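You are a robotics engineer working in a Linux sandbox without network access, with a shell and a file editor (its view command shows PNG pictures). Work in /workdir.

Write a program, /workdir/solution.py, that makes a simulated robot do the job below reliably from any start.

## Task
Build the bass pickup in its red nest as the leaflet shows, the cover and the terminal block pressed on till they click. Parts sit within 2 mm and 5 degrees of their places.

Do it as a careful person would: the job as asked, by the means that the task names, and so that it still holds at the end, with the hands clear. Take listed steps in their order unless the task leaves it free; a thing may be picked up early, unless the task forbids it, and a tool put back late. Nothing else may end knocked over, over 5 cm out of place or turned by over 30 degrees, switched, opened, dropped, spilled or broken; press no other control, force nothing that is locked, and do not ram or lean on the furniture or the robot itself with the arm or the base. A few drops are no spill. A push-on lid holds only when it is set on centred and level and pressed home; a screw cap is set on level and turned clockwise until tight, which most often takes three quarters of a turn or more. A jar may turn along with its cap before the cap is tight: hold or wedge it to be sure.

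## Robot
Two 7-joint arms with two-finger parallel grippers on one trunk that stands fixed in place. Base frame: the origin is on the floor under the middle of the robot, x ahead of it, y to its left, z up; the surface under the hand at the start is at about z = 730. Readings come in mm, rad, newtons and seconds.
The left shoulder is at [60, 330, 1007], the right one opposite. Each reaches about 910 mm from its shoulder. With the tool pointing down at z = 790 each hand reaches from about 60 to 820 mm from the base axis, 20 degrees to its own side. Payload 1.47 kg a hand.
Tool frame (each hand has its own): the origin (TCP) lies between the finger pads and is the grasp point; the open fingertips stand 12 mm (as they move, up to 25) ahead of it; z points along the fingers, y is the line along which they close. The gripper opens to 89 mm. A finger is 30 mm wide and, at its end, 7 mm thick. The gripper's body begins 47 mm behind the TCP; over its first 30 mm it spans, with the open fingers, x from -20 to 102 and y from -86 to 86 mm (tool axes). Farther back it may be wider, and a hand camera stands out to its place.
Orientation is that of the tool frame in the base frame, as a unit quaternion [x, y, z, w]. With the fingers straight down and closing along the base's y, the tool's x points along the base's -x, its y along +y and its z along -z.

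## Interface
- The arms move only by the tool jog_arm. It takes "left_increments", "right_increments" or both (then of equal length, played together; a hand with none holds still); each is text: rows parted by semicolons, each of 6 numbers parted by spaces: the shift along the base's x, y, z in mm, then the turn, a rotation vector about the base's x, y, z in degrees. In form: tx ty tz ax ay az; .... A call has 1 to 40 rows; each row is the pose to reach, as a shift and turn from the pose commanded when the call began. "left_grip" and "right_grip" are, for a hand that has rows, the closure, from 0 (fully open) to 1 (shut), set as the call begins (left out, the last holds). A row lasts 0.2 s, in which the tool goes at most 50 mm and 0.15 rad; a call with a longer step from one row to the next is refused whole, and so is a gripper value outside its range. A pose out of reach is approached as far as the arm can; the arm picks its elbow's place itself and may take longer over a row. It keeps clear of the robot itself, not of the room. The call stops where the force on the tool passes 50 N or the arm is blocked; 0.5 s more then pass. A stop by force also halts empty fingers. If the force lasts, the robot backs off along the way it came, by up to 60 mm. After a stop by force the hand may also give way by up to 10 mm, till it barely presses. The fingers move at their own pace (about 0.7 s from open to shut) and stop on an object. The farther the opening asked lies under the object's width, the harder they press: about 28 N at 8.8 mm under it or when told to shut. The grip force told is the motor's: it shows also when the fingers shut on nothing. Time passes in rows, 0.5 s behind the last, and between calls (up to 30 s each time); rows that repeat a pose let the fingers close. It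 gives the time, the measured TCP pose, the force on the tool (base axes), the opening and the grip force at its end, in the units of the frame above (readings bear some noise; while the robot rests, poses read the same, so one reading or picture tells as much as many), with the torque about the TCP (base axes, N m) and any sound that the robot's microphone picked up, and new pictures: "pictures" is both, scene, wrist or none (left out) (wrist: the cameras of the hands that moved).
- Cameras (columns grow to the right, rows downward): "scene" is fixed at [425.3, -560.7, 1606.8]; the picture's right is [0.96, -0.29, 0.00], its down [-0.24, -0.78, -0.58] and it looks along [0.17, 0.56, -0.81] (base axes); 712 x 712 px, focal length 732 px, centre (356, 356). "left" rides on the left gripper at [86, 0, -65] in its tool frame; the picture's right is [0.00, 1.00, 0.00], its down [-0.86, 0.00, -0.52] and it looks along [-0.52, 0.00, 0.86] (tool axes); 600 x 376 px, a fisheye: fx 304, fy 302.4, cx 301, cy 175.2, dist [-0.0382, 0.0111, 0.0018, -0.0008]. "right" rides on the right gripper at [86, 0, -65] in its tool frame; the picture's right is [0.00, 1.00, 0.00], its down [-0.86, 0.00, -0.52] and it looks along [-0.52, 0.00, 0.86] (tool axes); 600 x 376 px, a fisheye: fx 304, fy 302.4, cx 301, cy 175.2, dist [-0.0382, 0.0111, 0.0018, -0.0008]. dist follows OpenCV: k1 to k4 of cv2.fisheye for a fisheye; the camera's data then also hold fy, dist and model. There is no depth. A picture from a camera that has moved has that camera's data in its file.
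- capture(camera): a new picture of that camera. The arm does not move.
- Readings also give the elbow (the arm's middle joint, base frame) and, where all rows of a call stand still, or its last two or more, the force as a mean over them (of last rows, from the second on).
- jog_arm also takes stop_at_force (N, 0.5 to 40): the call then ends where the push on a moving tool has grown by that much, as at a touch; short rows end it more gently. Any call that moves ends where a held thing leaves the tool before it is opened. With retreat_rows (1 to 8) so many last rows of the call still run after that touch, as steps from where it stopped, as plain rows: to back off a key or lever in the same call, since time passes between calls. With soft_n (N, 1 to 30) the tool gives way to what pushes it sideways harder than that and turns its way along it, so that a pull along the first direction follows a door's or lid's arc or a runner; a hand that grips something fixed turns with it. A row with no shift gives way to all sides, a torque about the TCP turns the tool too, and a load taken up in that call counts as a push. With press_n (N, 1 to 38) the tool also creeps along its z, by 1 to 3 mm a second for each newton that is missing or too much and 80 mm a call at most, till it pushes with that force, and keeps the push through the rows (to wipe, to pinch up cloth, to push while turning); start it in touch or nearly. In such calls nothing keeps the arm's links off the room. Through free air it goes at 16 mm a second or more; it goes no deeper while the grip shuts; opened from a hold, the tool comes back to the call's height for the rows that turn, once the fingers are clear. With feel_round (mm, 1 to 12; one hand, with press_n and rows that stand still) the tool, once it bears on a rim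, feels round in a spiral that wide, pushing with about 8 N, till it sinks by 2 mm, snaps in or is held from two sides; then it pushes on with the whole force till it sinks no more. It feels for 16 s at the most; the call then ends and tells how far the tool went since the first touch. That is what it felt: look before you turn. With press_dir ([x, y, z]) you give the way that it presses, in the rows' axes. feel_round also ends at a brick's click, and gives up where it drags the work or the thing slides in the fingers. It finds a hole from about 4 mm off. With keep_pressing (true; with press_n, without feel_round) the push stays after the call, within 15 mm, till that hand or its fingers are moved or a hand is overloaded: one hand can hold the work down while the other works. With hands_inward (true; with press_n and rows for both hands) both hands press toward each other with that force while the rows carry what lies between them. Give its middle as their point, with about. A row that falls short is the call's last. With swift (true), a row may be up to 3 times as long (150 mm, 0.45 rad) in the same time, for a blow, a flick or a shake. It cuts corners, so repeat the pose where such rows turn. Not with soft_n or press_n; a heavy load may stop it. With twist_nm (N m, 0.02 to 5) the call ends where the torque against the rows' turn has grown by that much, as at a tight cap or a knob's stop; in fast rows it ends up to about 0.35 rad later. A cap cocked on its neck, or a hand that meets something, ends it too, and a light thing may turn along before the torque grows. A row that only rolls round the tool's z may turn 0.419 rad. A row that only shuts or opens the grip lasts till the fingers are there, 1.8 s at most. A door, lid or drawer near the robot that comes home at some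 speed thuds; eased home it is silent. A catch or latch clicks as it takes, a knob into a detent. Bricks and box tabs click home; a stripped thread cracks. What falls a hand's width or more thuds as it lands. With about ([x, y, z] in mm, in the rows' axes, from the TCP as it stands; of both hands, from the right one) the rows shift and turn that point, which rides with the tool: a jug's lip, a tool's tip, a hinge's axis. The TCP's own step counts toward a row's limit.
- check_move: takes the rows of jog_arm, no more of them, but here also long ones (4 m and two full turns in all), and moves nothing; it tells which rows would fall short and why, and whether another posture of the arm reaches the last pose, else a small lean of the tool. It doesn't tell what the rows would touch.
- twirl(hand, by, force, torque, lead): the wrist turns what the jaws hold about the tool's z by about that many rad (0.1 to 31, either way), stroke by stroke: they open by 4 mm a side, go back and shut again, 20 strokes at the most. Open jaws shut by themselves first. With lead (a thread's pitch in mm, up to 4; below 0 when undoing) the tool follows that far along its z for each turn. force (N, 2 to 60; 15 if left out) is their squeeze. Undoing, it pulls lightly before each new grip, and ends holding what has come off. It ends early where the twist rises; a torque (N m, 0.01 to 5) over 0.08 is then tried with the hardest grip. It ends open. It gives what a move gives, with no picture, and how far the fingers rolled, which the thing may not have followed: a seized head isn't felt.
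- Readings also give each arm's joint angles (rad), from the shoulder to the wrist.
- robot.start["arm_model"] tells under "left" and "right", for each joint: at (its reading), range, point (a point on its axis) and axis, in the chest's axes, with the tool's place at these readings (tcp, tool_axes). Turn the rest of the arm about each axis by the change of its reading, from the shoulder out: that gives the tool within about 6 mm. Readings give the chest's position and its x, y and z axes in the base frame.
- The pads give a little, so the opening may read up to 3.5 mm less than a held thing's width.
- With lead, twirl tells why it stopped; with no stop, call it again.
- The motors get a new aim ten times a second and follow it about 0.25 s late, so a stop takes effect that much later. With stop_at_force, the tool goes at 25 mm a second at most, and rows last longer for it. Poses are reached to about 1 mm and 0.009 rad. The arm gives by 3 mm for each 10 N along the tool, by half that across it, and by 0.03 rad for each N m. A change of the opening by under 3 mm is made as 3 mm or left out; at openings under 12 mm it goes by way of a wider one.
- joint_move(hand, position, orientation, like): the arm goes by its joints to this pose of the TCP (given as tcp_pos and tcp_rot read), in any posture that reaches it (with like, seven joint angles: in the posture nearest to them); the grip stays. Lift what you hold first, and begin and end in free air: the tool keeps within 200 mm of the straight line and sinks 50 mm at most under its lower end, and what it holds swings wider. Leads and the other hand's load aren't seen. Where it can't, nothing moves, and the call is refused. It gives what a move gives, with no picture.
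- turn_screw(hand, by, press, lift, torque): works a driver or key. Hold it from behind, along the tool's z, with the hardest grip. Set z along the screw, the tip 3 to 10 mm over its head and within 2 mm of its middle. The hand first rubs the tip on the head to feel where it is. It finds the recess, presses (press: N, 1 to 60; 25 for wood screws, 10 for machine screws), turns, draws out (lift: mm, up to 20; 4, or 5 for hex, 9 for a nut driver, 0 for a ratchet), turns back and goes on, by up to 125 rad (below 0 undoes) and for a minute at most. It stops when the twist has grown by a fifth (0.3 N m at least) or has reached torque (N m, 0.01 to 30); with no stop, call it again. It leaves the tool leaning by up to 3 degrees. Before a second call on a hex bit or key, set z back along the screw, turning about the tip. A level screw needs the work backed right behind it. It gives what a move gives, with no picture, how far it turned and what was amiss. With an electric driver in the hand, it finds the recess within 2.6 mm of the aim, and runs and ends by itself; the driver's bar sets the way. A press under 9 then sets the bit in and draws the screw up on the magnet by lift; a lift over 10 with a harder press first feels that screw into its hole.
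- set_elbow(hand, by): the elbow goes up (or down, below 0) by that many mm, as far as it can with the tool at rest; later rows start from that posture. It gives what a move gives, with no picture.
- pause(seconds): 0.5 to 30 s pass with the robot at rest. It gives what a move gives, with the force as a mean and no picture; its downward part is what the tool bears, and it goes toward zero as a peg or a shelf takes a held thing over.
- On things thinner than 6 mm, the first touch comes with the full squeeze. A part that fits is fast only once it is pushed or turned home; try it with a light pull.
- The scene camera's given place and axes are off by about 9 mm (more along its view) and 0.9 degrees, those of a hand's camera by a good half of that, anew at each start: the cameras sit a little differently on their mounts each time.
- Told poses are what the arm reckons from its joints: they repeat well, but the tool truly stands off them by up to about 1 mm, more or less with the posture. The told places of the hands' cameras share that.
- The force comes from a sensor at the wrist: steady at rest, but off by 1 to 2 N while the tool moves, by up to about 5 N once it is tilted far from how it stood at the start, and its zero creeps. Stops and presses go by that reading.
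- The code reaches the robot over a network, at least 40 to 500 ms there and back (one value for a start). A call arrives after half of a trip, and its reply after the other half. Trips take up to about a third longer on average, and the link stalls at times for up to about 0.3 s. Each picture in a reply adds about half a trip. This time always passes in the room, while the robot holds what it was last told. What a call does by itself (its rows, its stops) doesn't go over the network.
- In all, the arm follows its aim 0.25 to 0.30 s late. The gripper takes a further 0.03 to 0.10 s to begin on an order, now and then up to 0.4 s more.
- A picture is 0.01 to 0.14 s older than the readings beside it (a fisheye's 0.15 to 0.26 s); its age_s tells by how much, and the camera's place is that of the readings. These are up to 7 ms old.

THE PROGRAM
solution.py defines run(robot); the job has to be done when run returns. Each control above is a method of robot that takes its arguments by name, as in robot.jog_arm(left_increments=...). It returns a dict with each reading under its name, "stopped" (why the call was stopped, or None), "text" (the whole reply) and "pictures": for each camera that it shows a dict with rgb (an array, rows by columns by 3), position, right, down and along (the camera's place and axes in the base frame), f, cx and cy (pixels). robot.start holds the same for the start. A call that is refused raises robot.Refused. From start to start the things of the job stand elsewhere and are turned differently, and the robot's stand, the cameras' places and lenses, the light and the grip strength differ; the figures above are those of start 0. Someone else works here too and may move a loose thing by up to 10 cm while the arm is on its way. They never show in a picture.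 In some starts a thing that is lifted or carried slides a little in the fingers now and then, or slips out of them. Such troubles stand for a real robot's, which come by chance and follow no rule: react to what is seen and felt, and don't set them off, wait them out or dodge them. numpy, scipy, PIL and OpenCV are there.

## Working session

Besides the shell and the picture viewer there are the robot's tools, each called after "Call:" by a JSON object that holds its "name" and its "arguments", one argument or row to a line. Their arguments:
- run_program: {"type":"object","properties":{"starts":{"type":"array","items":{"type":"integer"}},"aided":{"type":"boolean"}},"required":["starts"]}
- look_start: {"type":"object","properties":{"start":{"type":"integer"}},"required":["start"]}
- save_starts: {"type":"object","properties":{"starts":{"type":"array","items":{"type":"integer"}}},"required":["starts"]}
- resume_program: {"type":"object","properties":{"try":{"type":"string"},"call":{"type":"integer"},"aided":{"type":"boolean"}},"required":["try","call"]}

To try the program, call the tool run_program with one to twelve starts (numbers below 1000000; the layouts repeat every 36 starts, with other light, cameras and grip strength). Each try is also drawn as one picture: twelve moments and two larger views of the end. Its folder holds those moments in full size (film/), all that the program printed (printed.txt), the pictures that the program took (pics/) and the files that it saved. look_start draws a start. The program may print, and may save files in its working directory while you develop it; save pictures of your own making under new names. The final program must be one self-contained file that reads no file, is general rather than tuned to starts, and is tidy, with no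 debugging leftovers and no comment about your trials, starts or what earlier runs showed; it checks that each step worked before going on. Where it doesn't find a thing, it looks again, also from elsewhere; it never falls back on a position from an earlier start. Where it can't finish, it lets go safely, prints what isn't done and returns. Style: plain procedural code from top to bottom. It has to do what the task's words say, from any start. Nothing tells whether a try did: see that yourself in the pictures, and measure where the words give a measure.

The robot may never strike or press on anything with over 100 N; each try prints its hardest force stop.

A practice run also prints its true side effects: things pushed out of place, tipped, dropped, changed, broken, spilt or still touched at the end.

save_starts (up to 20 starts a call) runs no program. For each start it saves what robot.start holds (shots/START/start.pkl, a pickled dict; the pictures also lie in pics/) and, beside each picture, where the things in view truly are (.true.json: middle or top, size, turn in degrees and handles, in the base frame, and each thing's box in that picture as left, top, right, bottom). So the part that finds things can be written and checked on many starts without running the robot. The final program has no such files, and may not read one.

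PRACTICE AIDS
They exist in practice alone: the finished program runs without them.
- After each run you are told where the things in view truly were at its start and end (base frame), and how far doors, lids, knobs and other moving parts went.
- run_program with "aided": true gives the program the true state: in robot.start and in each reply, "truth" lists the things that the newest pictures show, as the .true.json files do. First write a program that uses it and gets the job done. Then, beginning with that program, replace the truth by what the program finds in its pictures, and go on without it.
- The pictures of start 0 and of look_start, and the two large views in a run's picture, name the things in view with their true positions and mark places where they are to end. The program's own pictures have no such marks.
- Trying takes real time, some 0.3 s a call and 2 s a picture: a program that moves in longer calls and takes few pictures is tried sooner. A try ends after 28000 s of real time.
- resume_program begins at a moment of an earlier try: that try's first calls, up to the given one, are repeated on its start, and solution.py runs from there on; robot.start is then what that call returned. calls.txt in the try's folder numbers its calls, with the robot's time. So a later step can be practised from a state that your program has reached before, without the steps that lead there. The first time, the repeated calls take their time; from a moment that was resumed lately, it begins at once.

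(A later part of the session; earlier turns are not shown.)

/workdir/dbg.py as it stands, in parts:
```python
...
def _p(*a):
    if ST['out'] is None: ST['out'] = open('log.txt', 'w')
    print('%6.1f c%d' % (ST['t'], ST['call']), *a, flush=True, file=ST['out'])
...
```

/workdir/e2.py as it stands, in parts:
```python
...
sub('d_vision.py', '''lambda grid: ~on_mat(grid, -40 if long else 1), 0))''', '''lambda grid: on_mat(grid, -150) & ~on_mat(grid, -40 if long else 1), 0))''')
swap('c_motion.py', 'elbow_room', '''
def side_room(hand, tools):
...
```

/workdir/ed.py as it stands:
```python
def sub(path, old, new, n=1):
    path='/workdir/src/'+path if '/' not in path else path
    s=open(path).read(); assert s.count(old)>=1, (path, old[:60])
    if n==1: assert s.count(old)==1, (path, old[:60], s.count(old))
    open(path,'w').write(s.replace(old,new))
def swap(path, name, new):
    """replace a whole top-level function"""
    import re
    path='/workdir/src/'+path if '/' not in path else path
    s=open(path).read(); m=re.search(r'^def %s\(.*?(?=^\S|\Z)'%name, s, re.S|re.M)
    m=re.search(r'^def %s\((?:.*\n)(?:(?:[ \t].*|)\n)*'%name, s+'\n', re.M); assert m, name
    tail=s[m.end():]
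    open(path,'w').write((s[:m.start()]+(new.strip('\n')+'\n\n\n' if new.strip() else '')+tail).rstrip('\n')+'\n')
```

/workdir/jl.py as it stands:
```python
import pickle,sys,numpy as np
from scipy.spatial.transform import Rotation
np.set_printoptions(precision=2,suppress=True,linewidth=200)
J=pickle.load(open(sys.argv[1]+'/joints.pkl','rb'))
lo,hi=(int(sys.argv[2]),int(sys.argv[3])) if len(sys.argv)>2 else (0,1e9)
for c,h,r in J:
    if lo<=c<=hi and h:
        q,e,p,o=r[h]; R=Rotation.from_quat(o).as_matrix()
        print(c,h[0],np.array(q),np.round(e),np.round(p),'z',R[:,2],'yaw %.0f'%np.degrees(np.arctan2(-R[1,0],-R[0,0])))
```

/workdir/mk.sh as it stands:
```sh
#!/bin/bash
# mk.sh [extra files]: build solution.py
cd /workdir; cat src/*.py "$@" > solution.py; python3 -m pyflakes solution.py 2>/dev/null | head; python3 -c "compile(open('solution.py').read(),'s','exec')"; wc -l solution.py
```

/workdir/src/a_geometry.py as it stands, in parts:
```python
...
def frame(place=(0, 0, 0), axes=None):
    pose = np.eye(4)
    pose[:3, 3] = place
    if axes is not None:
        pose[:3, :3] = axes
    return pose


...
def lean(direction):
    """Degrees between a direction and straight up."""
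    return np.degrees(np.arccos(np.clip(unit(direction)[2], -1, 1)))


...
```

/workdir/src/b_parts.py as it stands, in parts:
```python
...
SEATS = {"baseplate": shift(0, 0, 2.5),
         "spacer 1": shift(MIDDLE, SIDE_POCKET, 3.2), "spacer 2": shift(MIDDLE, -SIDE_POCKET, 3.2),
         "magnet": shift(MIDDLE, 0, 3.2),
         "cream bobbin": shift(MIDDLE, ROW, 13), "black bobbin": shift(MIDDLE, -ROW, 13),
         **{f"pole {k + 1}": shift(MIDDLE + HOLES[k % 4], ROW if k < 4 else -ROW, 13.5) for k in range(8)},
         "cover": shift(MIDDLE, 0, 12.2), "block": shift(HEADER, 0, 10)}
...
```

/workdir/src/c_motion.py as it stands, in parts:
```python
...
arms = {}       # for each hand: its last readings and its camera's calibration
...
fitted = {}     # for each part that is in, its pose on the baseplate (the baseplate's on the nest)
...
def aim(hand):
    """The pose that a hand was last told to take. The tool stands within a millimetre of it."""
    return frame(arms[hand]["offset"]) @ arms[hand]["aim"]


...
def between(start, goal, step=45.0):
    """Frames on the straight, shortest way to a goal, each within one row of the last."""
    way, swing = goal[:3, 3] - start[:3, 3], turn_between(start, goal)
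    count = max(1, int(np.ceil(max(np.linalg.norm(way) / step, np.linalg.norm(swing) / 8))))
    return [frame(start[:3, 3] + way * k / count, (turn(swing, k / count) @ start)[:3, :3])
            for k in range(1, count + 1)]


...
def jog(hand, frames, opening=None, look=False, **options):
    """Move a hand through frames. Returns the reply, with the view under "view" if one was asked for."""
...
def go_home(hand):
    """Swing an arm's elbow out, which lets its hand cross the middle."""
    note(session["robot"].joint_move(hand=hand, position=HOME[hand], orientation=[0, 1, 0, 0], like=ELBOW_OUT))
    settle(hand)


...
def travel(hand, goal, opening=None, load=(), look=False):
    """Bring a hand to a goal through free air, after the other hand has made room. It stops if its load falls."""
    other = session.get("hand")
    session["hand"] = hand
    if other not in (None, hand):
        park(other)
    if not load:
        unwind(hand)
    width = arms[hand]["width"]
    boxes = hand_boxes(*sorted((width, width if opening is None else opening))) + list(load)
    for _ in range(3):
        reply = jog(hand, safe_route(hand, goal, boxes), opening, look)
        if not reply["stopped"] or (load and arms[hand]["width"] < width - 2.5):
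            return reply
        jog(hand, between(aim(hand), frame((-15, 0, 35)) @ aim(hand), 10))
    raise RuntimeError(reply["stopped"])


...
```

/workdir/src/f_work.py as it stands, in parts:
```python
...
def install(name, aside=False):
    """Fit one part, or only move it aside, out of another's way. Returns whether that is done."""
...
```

```bash
cd /workdir; d=$(ls -d runs/042_*); python3 jl.py $d | cut -c1-150; cut -c1-200 $d/log.txt | grep -v "lower\|sight_seat"
```

```text
281 r [-2.97 -1.04  2.54  1.06  0.56  1.19 -3.01] [ 336. -312. 1117.] [ 737. -436.  802.] z [-0. -0. -1.] yaw -30
282 r [-2.96 -0.99  2.51  1.04  0.55  1.25 -3.  ] [ 330. -312. 1132.] [ 736. -435.  842.] z [ 0. -0. -1.] yaw -30
283 r [-2.53 -0.21  2.26  1.89  0.18  1.12 -2.96] [ 161. -309. 1286.] [ 560. -435.  959.] z [ 0. -0. -1.] yaw -30
284 r [-1.32  1.49  2.12  2.06 -1.22  2.   -2.31] [ 174. -600. 1058.] [ 481. -370.  980.] z [ 0.  0. -1.] yaw -0
285 r [-0.71  1.56  1.68  1.   -1.62  1.67 -2.33] [ 316. -482. 1017.] [ 737. -438.  801.] z [-0.  0. -1.] yaw -30
286 r [-1.25  1.73  1.63  2.02 -2.24  1.43  1.15] [ 200. -589.  964.] [ 683. -411.  813.] z [ 0.53 -0.21 -0.82] yaw 158
287 r [-1.28  1.7   1.48  2.03 -2.52  1.25  1.3 ] [ 194. -593.  965.] [ 704. -419.  795.] z [ 0.69 -0.28 -0.67] yaw 158
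288 r [-1.28  1.7   1.48  2.03 -2.52  1.25  1.3 ] [ 194. -593.  965.] [ 704. -420.  795.] z [ 0.69 -0.28 -0.67] yaw 158
289 r [-1.26  1.65  1.41  2.01 -2.53  1.19  1.36] [ 197. -592.  975.] [ 704. -420.  774.] z [ 0.69 -0.28 -0.67] yaw 158
290 r [-1.26  1.65  1.41  2.01 -2.53  1.19  1.36] [ 197. -592.  975.] [ 704. -420.  774.] z [ 0.69 -0.28 -0.67] yaw 158
291 r [-1.27  1.63  1.44  2.02 -2.49  1.2   1.35] [ 196. -593.  983.] [ 704. -421.  792.] z [ 0.69 -0.28 -0.67] yaw 158
292 r [-0.53  1.08  1.3   2.08 -1.83  1.11 -1.46] [ 315. -420. 1132.] [555. -41. 789.] z [ 0.5  -0.   -0.86] yaw -0
293 r [-0.51  1.09  1.28  2.08 -1.85  1.1  -1.45] [ 318. -417. 1128.] [555. -40. 778.] z [ 0.5  -0.   -0.86] yaw -0
294 r [-0.5   1.1   1.26  2.07 -1.86  1.09 -1.44] [ 320. -415. 1125.] [554. -40. 769.] z [ 0.5  -0.   -0.86] yaw -0
295 r [-0.5   1.1   1.26  2.07 -1.86  1.09 -1.44] [ 320. -415. 1125.] [555. -40. 769.] z [ 0.5  -0.   -0.86] yaw -0
296 r [-0.52  1.07  1.29  2.07 -1.8   1.1  -1.48] [ 314. -416. 1135.] [555. -40. 789.] z [ 0.49 -0.   -0.87] yaw 0
297 r [-0.54  1.03  1.34  2.08 -1.74  1.11 -1.5 ] [ 306. -419. 1149.] [555. -40. 815.] z [ 0.49 -0.   -0.87] yaw -0
298 r [-0.37  1.22  1.37  1.56 -1.21  1.39 -2.02] [ 338. -384. 1098.] [586. -40. 815.] z [ 0. -0. -1.] yaw 0
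299 r [-0.37  1.24  1.33  1.58 -1.24  1.34 -2.01] [ 340. -384. 1090.] [583. -39. 791.] z [ 0. -0. -1.] yaw 0
300 r [-0.37  1.24  1.33  1.58 -1.24  1.34 -2.01] [ 340. -385. 1090.] [583. -40. 791.] z [ 0. -0. -1.] yaw 0
301 r [-0.37  1.28  1.32  1.58 -1.28  1.32 -1.99] [ 344. -385. 1078.] [584. -40. 769.] z [ 0. -0. -1.] yaw -0
302 r [-0.37  1.28  1.32  1.58 -1.28  1.32 -1.99] [ 344. -385. 1078.] [584. -40. 769.] z [ 0. -0. -1.] yaw -0
303 r [-0.37  1.25  1.34  1.58 -1.25  1.34 -2.  ] [ 341. -385. 1087.] [584. -40. 788.] z [ 0. -0. -1.] yaw -0
304 r [-0.43  1.2   1.2   1.25 -1.09  1.36 -0.87] [ 335. -403. 1095.] [ 702. -188.  814.] z [ 0.01  0.01 -1.  ] yaw -90
305 r [-0.41  1.22  1.19  1.21 -1.08  1.37 -0.9 ] [ 338. -397. 1090.] [ 703. -187.  807.] z [-0.01  0.   -1.  ] yaw -90
306 r [-0.41  1.22  1.19  1.21 -1.08  1.37 -0.9 ] [ 338. -397. 1090.] [ 703. -187.  807.] z [-0.01  0.   -1.  ] yaw -90
307 r [-0.41  1.23  1.18  1.21 -1.09  1.36 -0.9 ] [ 339. -397. 1086.] [ 704. -187.  797.] z [-0.01  0.   -1.  ] yaw -90
308 r [-0.41  1.23  1.18  1.21 -1.09  1.36 -0.9 ] [ 339. -397. 1086.] [ 704. -187.  797.] z [-0.02  0.   -1.  ] yaw -90
309 r [-0.4   1.2   1.19  1.2  -1.06  1.39 -0.9 ] [ 337. -395. 1095.] [ 704. -187.  817.] z [-0.01  0.   -1.  ] yaw -90
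310 r [-0.35  1.08  1.02  1.23 -0.89  1.29  0.63] [ 330. -382. 1120.] [ 702. -181.  824.] z [-0.    0.01 -1.  ] yaw 180
311 r [-0.35  1.09  1.01  1.24 -0.9   1.27  0.64] [ 331. -382. 1119.] [ 704. -181.  819.] z [ 0.  0. -1.] yaw 180
312 r [-0.36  1.11  1.02  1.24 -0.93  1.26  0.65] [ 333. -384. 1113.] [ 703. -181.  808.] z [ 0.  0. -1.] yaw 180
313 r [-0.35  1.11  1.01  1.24 -0.93  1.26  0.65] [ 334. -383. 1112.] [ 703. -180.  807.] z [ 0.  0. -1.] yaw 180
314 r [-0.35  1.1   1.01  1.24 -0.91  1.26  0.65] [ 332. -383. 1116.] [ 703. -181.  812.] z [ 0.  0. -1.] yaw 180
 683.5 c284 go_home right from [-2.53 -0.21  2.26  1.89  0.18  1.12 -2.96] to [-1.32  1.49  2.12  2.06 -1.22  2.   -2.31]
 686.6 c285 examine block #285 [ 716.24 -424.83  745.54] d[-0.07  0.12  0.04] lean 90
 694.0 c286 examine block #286 [ 716.74 -425.07  745.69] d[ 0.5  -0.24  0.15] lean 90
 700.9 c290 set_opening shut to 22.0
 702.5 c291 take block right tilt 48 cost 21.8 drop 2.8 open 32 seat False w 22.0 
 709.9 c292 sight_held block #292 [ 0.25 -0.    0.15 -0.01  0.   -0.02] 0.92
 717.7 c297 set_down block True
 719.7 c298 examine block #298 [577.39 -40.19 746.99] d[-2.28 -0.36 -0.39] lean 0
 726.2 c302 set_opening shut to 22.0
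 727.8 c303 take block right tilt -0 cost 0.5 drop 0.0 open 32 seat True w 22.0 
 731.9 c304 sight_held block #304 [ 0.06 -0.    0.16 -0.01 -0.11 -0.33] 0.56
 731.9 c304 sight_held block #304 [ 0.06 -0.    0.16 -0.01 -0.11 -0.33] 0.56
 733.7 c305 sight_held block #305 [-0.38  0.   -0.07 -0.01 -0.04 -0.27] 0.46
 737.8 c307 feel_in block True [ 0.12 -0.33  0.44] drop 0.0
 751.3 c313    !  {'heard': 'snap'} F [-11.2  -4.1  22.5] w 0.0
 753.1 c314 press_home block True
 753.1 c314 install block True ==========
 753.1 c314 cpu 3 elbow (473.1, 281) nest [ 702.68 -127.07  761.96]
```

```bash
cd /workdir && python3 - <<'EOF'
from ed import *
swap('c_motion.py','unwind','''def unwind(hand, steep=False):
    """Take an empty hand home if its arm's shoulder, elbow or wrist has folded the other way, which cuts its reach.

    Before a steep tilt, which would fold the wrist, the elbow has to be well out."""
    _, shoulder, swivel, _, _, wrist, _ = arms[hand]["joints"]
    if min(shoulder + 35, swivel - (40 if steep else -10), wrist) < 0:
        x, _, z = aim(hand)[:3, 3]
        for way in ((0, 0, 40), (min(560 - x, 0), 0, max(920 - z, 0))):
            jog(hand, between(aim(hand), frame(way) @ aim(hand), 15))
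        go_home(hand)
''')
sub('c_motion.py','''    if not load:
        unwind(hand)
''','''    if not load:
        unwind(hand, lean(-goal[:3, 2]) > 42)
''')
EOF
cat > x2.py <<'EOF'

_unwind, _sd = unwind, set_down
def unwind(*a):
    if ST.get('armed'): _unwind(*a)
def set_down(*a):
    r = _sd(*a); ST['armed'] = True; return r
def resumed():
    global CAP
    CAP = 200
    fitted.setdefault('cover', SEATS['cover'])
    try: install('block')
    except RuntimeError as e: _p(e)
EOF
sed -n '/^def go_home/,/^def viewpoint/p' src/c_motion.py; ./mk.sh dbg.py rs.py x2.py
```

```text
def go_home(hand):
    """Swing an arm's elbow out, which lets its hand cross the middle."""
    note(session["robot"].joint_move(hand=hand, position=HOME[hand], orientation=[0, 1, 0, 0], like=ELBOW_OUT))
    settle(hand)


def unwind(hand, steep=False):
    """Take an empty hand home if its arm's shoulder, elbow or wrist has folded the other way, which cuts its reach.

    Before a steep tilt, which would fold the wrist, the elbow has to be well out."""
    _, shoulder, swivel, _, _, wrist, _ = arms[hand]["joints"]
    if min(shoulder + 35, swivel - (40 if steep else -10), wrist) < 0:
        x, _, z = aim(hand)[:3, 3]
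        for way in ((0, 0, 40), (min(560 - x, 0), 0, max(920 - z, 0))):
            jog(hand, between(aim(hand), frame(way) @ aim(hand), 15))
        go_home(hand)


def travel(hand, goal, opening=None, load=(), look=False):
    """Bring a hand to a goal through free air, after the other hand has made room. It stops if its load falls."""
    other = session.get("hand")
    session["hand"] = hand
    if other not in (None, hand):
        park(other)
    if not load:
        unwind(hand, lean(-goal[:3, 2]) > 42)
    width = arms[hand]["width"]
    boxes = hand_boxes(*sorted((width, width if opening is None else opening))) + list(load)
    for _ in range(3):
        reply = jog(hand, safe_route(hand, goal, boxes), opening, look)
        if not reply["stopped"] or (load and arms[hand]["width"] < width - 2.5):
            return reply
        jog(hand, between(aim(hand), frame((-15, 0, 35)) @ aim(hand), 10))
    raise RuntimeError(reply["stopped"])


def park(hand):
    """Take an empty hand out to its own side, turning it only as far as needed."""
    unwind(hand)
    goals = np.array([shift(x, y * SIDE[hand], 950) @ turn(Z, yaw) @ DOWN
                      for x, y, yaw in product(range(420, 681, 65), (470, 440), range(0, 360, 15))])
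    turning = np.abs(wrist_angle(hand, goals) - arms[hand]["joints"][6])
    goal = goals[np.argmin(strain(hand, goals) + turning / 40 + goals[:, 0, 3] / 150 - np.abs(goals[:, 1, 3]) / 50)]
    width = arms[hand]["width"]
    jog(hand, safe_route(hand, goal, hand_boxes(width, width)))


def viewpoint(hands, point, distance, sights=(Z,), yaw=None):
2250 solution.py
```

Call:
{"name": "resume_program", "arguments": {
  "try": "039_start1012",
  "call": 281
}}

```text
start 1012: the program ran to its end; ended at 752 s after 32 calls; force stops 0; side effects: none; picture: runs/043_start1012/film.png
truly, at the start (base frame, mm): pickup baseplate middle [513.0, -3.0, 748.0], turned 64.0 degrees; bar magnet middle [677.0, 65.0, 751.0], turned -90.0 degrees; maple spacer middle [667.0, 165.0, 751.0], turned -90.0 degrees; maple spacer middle [707.0, 165.0, 751.0], turned -90.0 degrees; black coil bobbin middle [662.0, 259.0, 746.0], turned 19.0 degrees; cream coil bobbin middle [817.0, 154.0, 746.0], turned -170.0 degrees; pole piece middle [726.0, -395.0, 751.0], turned -76.0 degrees; pole piece middle [529.0, -170.0, 751.0], turned 19.0 degrees; pole piece middle [490.0, -330.0, 741.0], turned -71.0 degrees; pole piece middle [756.0, -283.0, 751.0], turned -116.0 degrees; pole piece middle [626.0, -102.0, 751.0], turned -164.0 degrees; pole piece middle [684.0, -262.0, 751.0], turned -118.0 degrees; pole piece middle [629.0, -343.0, 751.0], turned 165.0 degrees; pole piece middle [807.0, -201.0, 751.0], turned 167.0 degrees; pickup cover middle [547.0, -423.0, 750.0], turned -16.0 degrees; terminal block middle [716.0, -425.0, 746.0], turned -23.0 degrees
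truly, at the end (base frame, mm): pickup baseplate middle [703.0, -127.0, 772.0], turned -90.0 degrees; black coil bobbin middle [692.0, -116.0, 778.0], turned 90.0 degrees; cream coil bobbin middle [715.0, -117.0, 778.0], turned -90.0 degrees; pole piece middle [692.0, -107.0, 778.0], turned 103.0 degrees; pole piece middle [692.0, -126.0, 779.0], turned 173.0 degrees; pole piece middle [691.0, -145.0, 779.0], turned -73.0 degrees; pole piece middle [692.0, -88.0, 778.0], turned 154.0 degrees; pole piece middle [715.0, -88.0, 778.0], turned 27.0 degrees; pole piece middle [715.0, -107.0, 778.0], turned 35.0 degrees; pole piece middle [714.0, -145.0, 778.0], turned -135.0 degrees; pole piece middle [715.0, -126.0, 778.0], turned -165.0 degrees; pickup cover middle [703.0, -117.0, 777.0], turned 90.0 degrees; terminal block middle [703.0, -181.0, 775.0], turned 90.0 degrees; pickup nest middle [703.0, -125.0, 753.0], turned -90.0 degrees; teal job board middle [790.0, -125.0, 739.0], turned -90.0 degrees; leaflet middle [954.0, -125.0, 873.0], turned -90.0 degrees
```

```bash
cd /workdir; d=$(ls -d runs/043_*); python3 jl.py $d 292 302 | cut -c1-150; cut -c1-200 $d/log.txt | grep -v "lower\|sight_seat" | tail -22
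```

```text
292 r [-2.17 -0.79  2.77  1.58  2.91 -0.43  0.95] [ 212. -140. 1179.] [556. -40. 770.] z [ 0.5  -0.   -0.86] yaw 0
293 r [-2.17 -0.75  2.78  1.57  2.9  -0.47  0.94] [ 209. -146. 1188.] [556. -40. 789.] z [ 0.5  -0.   -0.86] yaw 0
294 r [-2.18 -0.7   2.79  1.56  2.9  -0.52  0.92] [ 205. -154. 1198.] [556. -40. 814.] z [ 0.5  -0.   -0.86] yaw 0
295 r [-2.2  -0.64  2.8   1.53  2.91 -0.6   0.87] [ 200. -166. 1212.] [556. -40. 855.] z [ 0.5  -0.   -0.86] yaw 0
296 r [-2.24 -0.54  2.82  1.36  2.94 -0.84  0.76] [ 193. -188. 1232.] [556. -40. 960.] z [ 0.5  -0.   -0.86] yaw 0
297 r [-1.32  1.49  2.12  2.06 -1.22  2.   -2.31] [ 175. -600. 1058.] [ 480. -370.  980.] z [-0.  0. -1.] yaw 0
298 r [-0.39  1.5   1.64  1.55 -1.5   1.64 -1.97] [ 350. -391. 1032.] [586. -40. 814.] z [ 0.   -0.01 -1.  ] yaw -0
299 r [-0.4   1.52  1.6   1.57 -1.52  1.6  -1.96] [ 350. -396. 1024.] [583. -41. 792.] z [ 0.   -0.01 -1.  ] yaw -0
300 r [-0.4   1.52  1.6   1.57 -1.52  1.6  -1.96] [ 350. -396. 1024.] [583. -41. 792.] z [ 0.   -0.01 -1.  ] yaw -0
301 r [-0.41  1.56  1.58  1.58 -1.56  1.58 -1.96] [ 350. -398. 1012.] [583. -41. 770.] z [ 0.  0. -1.] yaw -0
302 r [-0.41  1.56  1.58  1.58 -1.56  1.58 -1.96] [ 350. -398. 1012.] [583. -41. 770.] z [ 0.  0. -1.] yaw -0
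 677.1 c282 examine block #282 [ 716.17 -425.21  745.37] d[-0.15 -0.26 -0.13] lean 90
 684.5 c283 examine block #283 [ 716.54 -425.44  745.69] d[ 0.38 -0.23  0.31] lean 90
 691.4 c287 set_opening shut to 22.0
 693.1 c288 take block right tilt 48 cost 21.8 drop 2.8 open 32 seat False w 22.0 
 699.6 c289 sight_held block #289 [ 0.25 -0.   -0.11 -0.01 -0.01 -0.01] 0.91
 707.4 c294 set_down block True
 717.0 c297 go_home right from [-2.24 -0.54  2.82  1.36  2.94 -0.84  0.76] to [-1.32  1.49  2.12  2.06 -1.22  2.   -2.31]
 720.4 c298 examine block #298 [577.05 -41.07 747.04] d[-3.01 -1.16 -0.33] lean 0
 726.8 c302 set_opening shut to 22.0
 728.4 c303 take block right tilt -0 cost 0.5 drop 0.0 open 32 seat True w 22.0 
 732.6 c304 sight_held block #304 [-0.66  0.    0.31  0.   -0.12  0.  ] 0.50
 732.6 c304 sight_held block #304 [-0.66  0.    0.31  0.   -0.12  0.  ] 0.50
 734.3 c305 sight_held block #305 [-4.17  0.03 -2.95  0.01 -0.07  0.24] 0.67
 736.3 c306 sight_held block #306 [-0.54 -0.    0.4   0.   -0.17  0.09] 0.52
 738.0 c307 sight_held block #307 [-0.56  0.    0.38  0.   -0.16 -0.02] 0.58
 748.6 c310    ! it sank and bears again, or is held from two sides {'l went since the first touch': [-1.3, -1.2, -1.2], 'heard': 'snap'} F [-0.2  0.4  2. ] w 22.0
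 748.6 c310 feel_in block True [-1.01 -1.08 -0.99] drop 0.0
 751.6 c312 install block True ==========
 751.6 c312 cpu 3 elbow (473.1, 281) nest [ 702.68 -127.07  761.96]
```

```bash
cd /workdir && awk 'length>120' src/*.py | head; python3 -m pyflakes solution.py 2>&1 | head; cat mk.sh; grep -n "def go_home" -A28 src/*.py; grep -n "def unwind" -A28 src/*.py; ls runs | tail -5
```

```text
python3.13: No module named pyflakes
#!/bin/bash
# mk.sh [extra files]: build solution.py
cd /workdir; cat src/*.py "$@" > solution.py; python3 -m pyflakes solution.py 2>/dev/null | head; python3 -c "compile(open('solution.py').read(),'s','exec')"; wc -l solution.py
src/c_motion.py:222:def go_home(hand):
src/c_motion.py-223-    """Swing an arm's elbow out, which lets its hand cross the middle."""
src/c_motion.py-224-    note(session["robot"].joint_move(hand=hand, position=HOME[hand], orientation=[0, 1, 0, 0], like=ELBOW_OUT))
src/c_motion.py-225-    settle(hand)
src/c_motion.py-226-
src/c_motion.py-227-
src/c_motion.py-228-def unwind(hand, steep=False):
src/c_motion.py-229-    """Take an empty hand home if its arm's shoulder, elbow or wrist has folded the other way, which cuts its reach.
src/c_motion.py-230-
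src/c_motion.py-231-    Before a steep tilt, which would fold the wrist, the elbow has to be well out."""
src/c_motion.py-232-    _, shoulder, swivel, _, _, wrist, _ = arms[hand]["joints"]
src/c_motion.py-233-    if min(shoulder + 35, swivel - (40 if steep else -10), wrist) < 0:
src/c_motion.py-234-        x, _, z = aim(hand)[:3, 3]
src/c_motion.py-235-        for way in ((0, 0, 40), (min(560 - x, 0), 0, max(920 - z, 0))):
src/c_motion.py-236-            jog(hand, between(aim(hand), frame(way) @ aim(hand), 15))
src/c_motion.py-237-        go_home(hand)
src/c_motion.py-238-
src/c_motion.py-239-
src/c_motion.py-240-def travel(hand, goal, opening=None, load=(), look=False):
src/c_motion.py-241-    """Bring a hand to a goal through free air, after the other hand has made room. It stops if its load falls."""
src/c_motion.py-242-    other = session.get("hand")
src/c_motion.py-243-    session["hand"] = hand
src/c_motion.py-244-    if other not in (None, hand):
src/c_motion.py-245-        park(other)
src/c_motion.py-246-    if not load:
src/c_motion.py-247-        unwind(hand, lean(-goal[:3, 2]) > 42)
src/c_motion.py-248-    width = arms[hand]["width"]
src/c_motion.py-249-    boxes = hand_boxes(*sorted((width, width if opening is None else opening))) + list(load)
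src/c_motion.py-250-    for _ in range(3):
src/c_motion.py:228:def unwind(hand, steep=False):
src/c_motion.py-229-    """Take an empty hand home if its arm's shoulder, elbow or wrist has folded the other way, which cuts its reach.
src/c_motion.py-230-
src/c_motion.py-231-    Before a steep tilt, which would fold the wrist, the elbow has to be well out."""
src/c_motion.py-232-    _, shoulder, swivel, _, _, wrist, _ = arms[hand]["joints"]
src/c_motion.py-233-    if min(shoulder + 35, swivel - (40 if steep else -10), wrist) < 0:
src/c_motion.py-234-        x, _, z = aim(hand)[:3, 3]
src/c_motion.py-235-        for way in ((0, 0, 40), (min(560 - x, 0), 0, max(920 - z, 0))):
src/c_motion.py-236-            jog(hand, between(aim(hand), frame(way) @ aim(hand), 15))
src/c_motion.py-237-        go_home(hand)
src/c_motion.py-238-
src/c_motion.py-239-
src/c_motion.py-240-def travel(hand, goal, opening=None, load=(), look=False):
src/c_motion.py-241-    """Bring a hand to a goal through free air, after the other hand has made room. It stops if its load falls."""
src/c_motion.py-242-    other = session.get("hand")
src/c_motion.py-243-    session["hand"] = hand
src/c_motion.py-244-    if other not in (None, hand):
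src/c_motion.py-245-        park(other)
src/c_motion.py-246-    if not load:
src/c_motion.py-247-        unwind(hand, lean(-goal[:3, 2]) > 42)
src/c_motion.py-248-    width = arms[hand]["width"]
src/c_motion.py-249-    boxes = hand_boxes(*sorted((width, width if opening is None else opening))) + list(load)
src/c_motion.py-250-    for _ in range(3):
src/c_motion.py-251-        reply = jog(hand, safe_route(hand, goal, boxes), opening, look)
src/c_motion.py-252-        if not reply["stopped"] or (load and arms[hand]["width"] < width - 2.5):
src/c_motion.py-253-            return reply
src/c_motion.py-254-        jog(hand, between(aim(hand), frame((-15, 0, 35)) @ aim(hand), 10))
src/c_motion.py-255-    raise RuntimeError(reply["stopped"])
src/c_motion.py-256-
039_start1019
040_start1012
041_start1012
042_start1012
043_start1012
```

```bash
cd /workdir && ./mk.sh && cp solution.py final_candidate_1412.py && ./mk.sh dbg.py
```

```text
2134 solution.py
2227 solution.py
```

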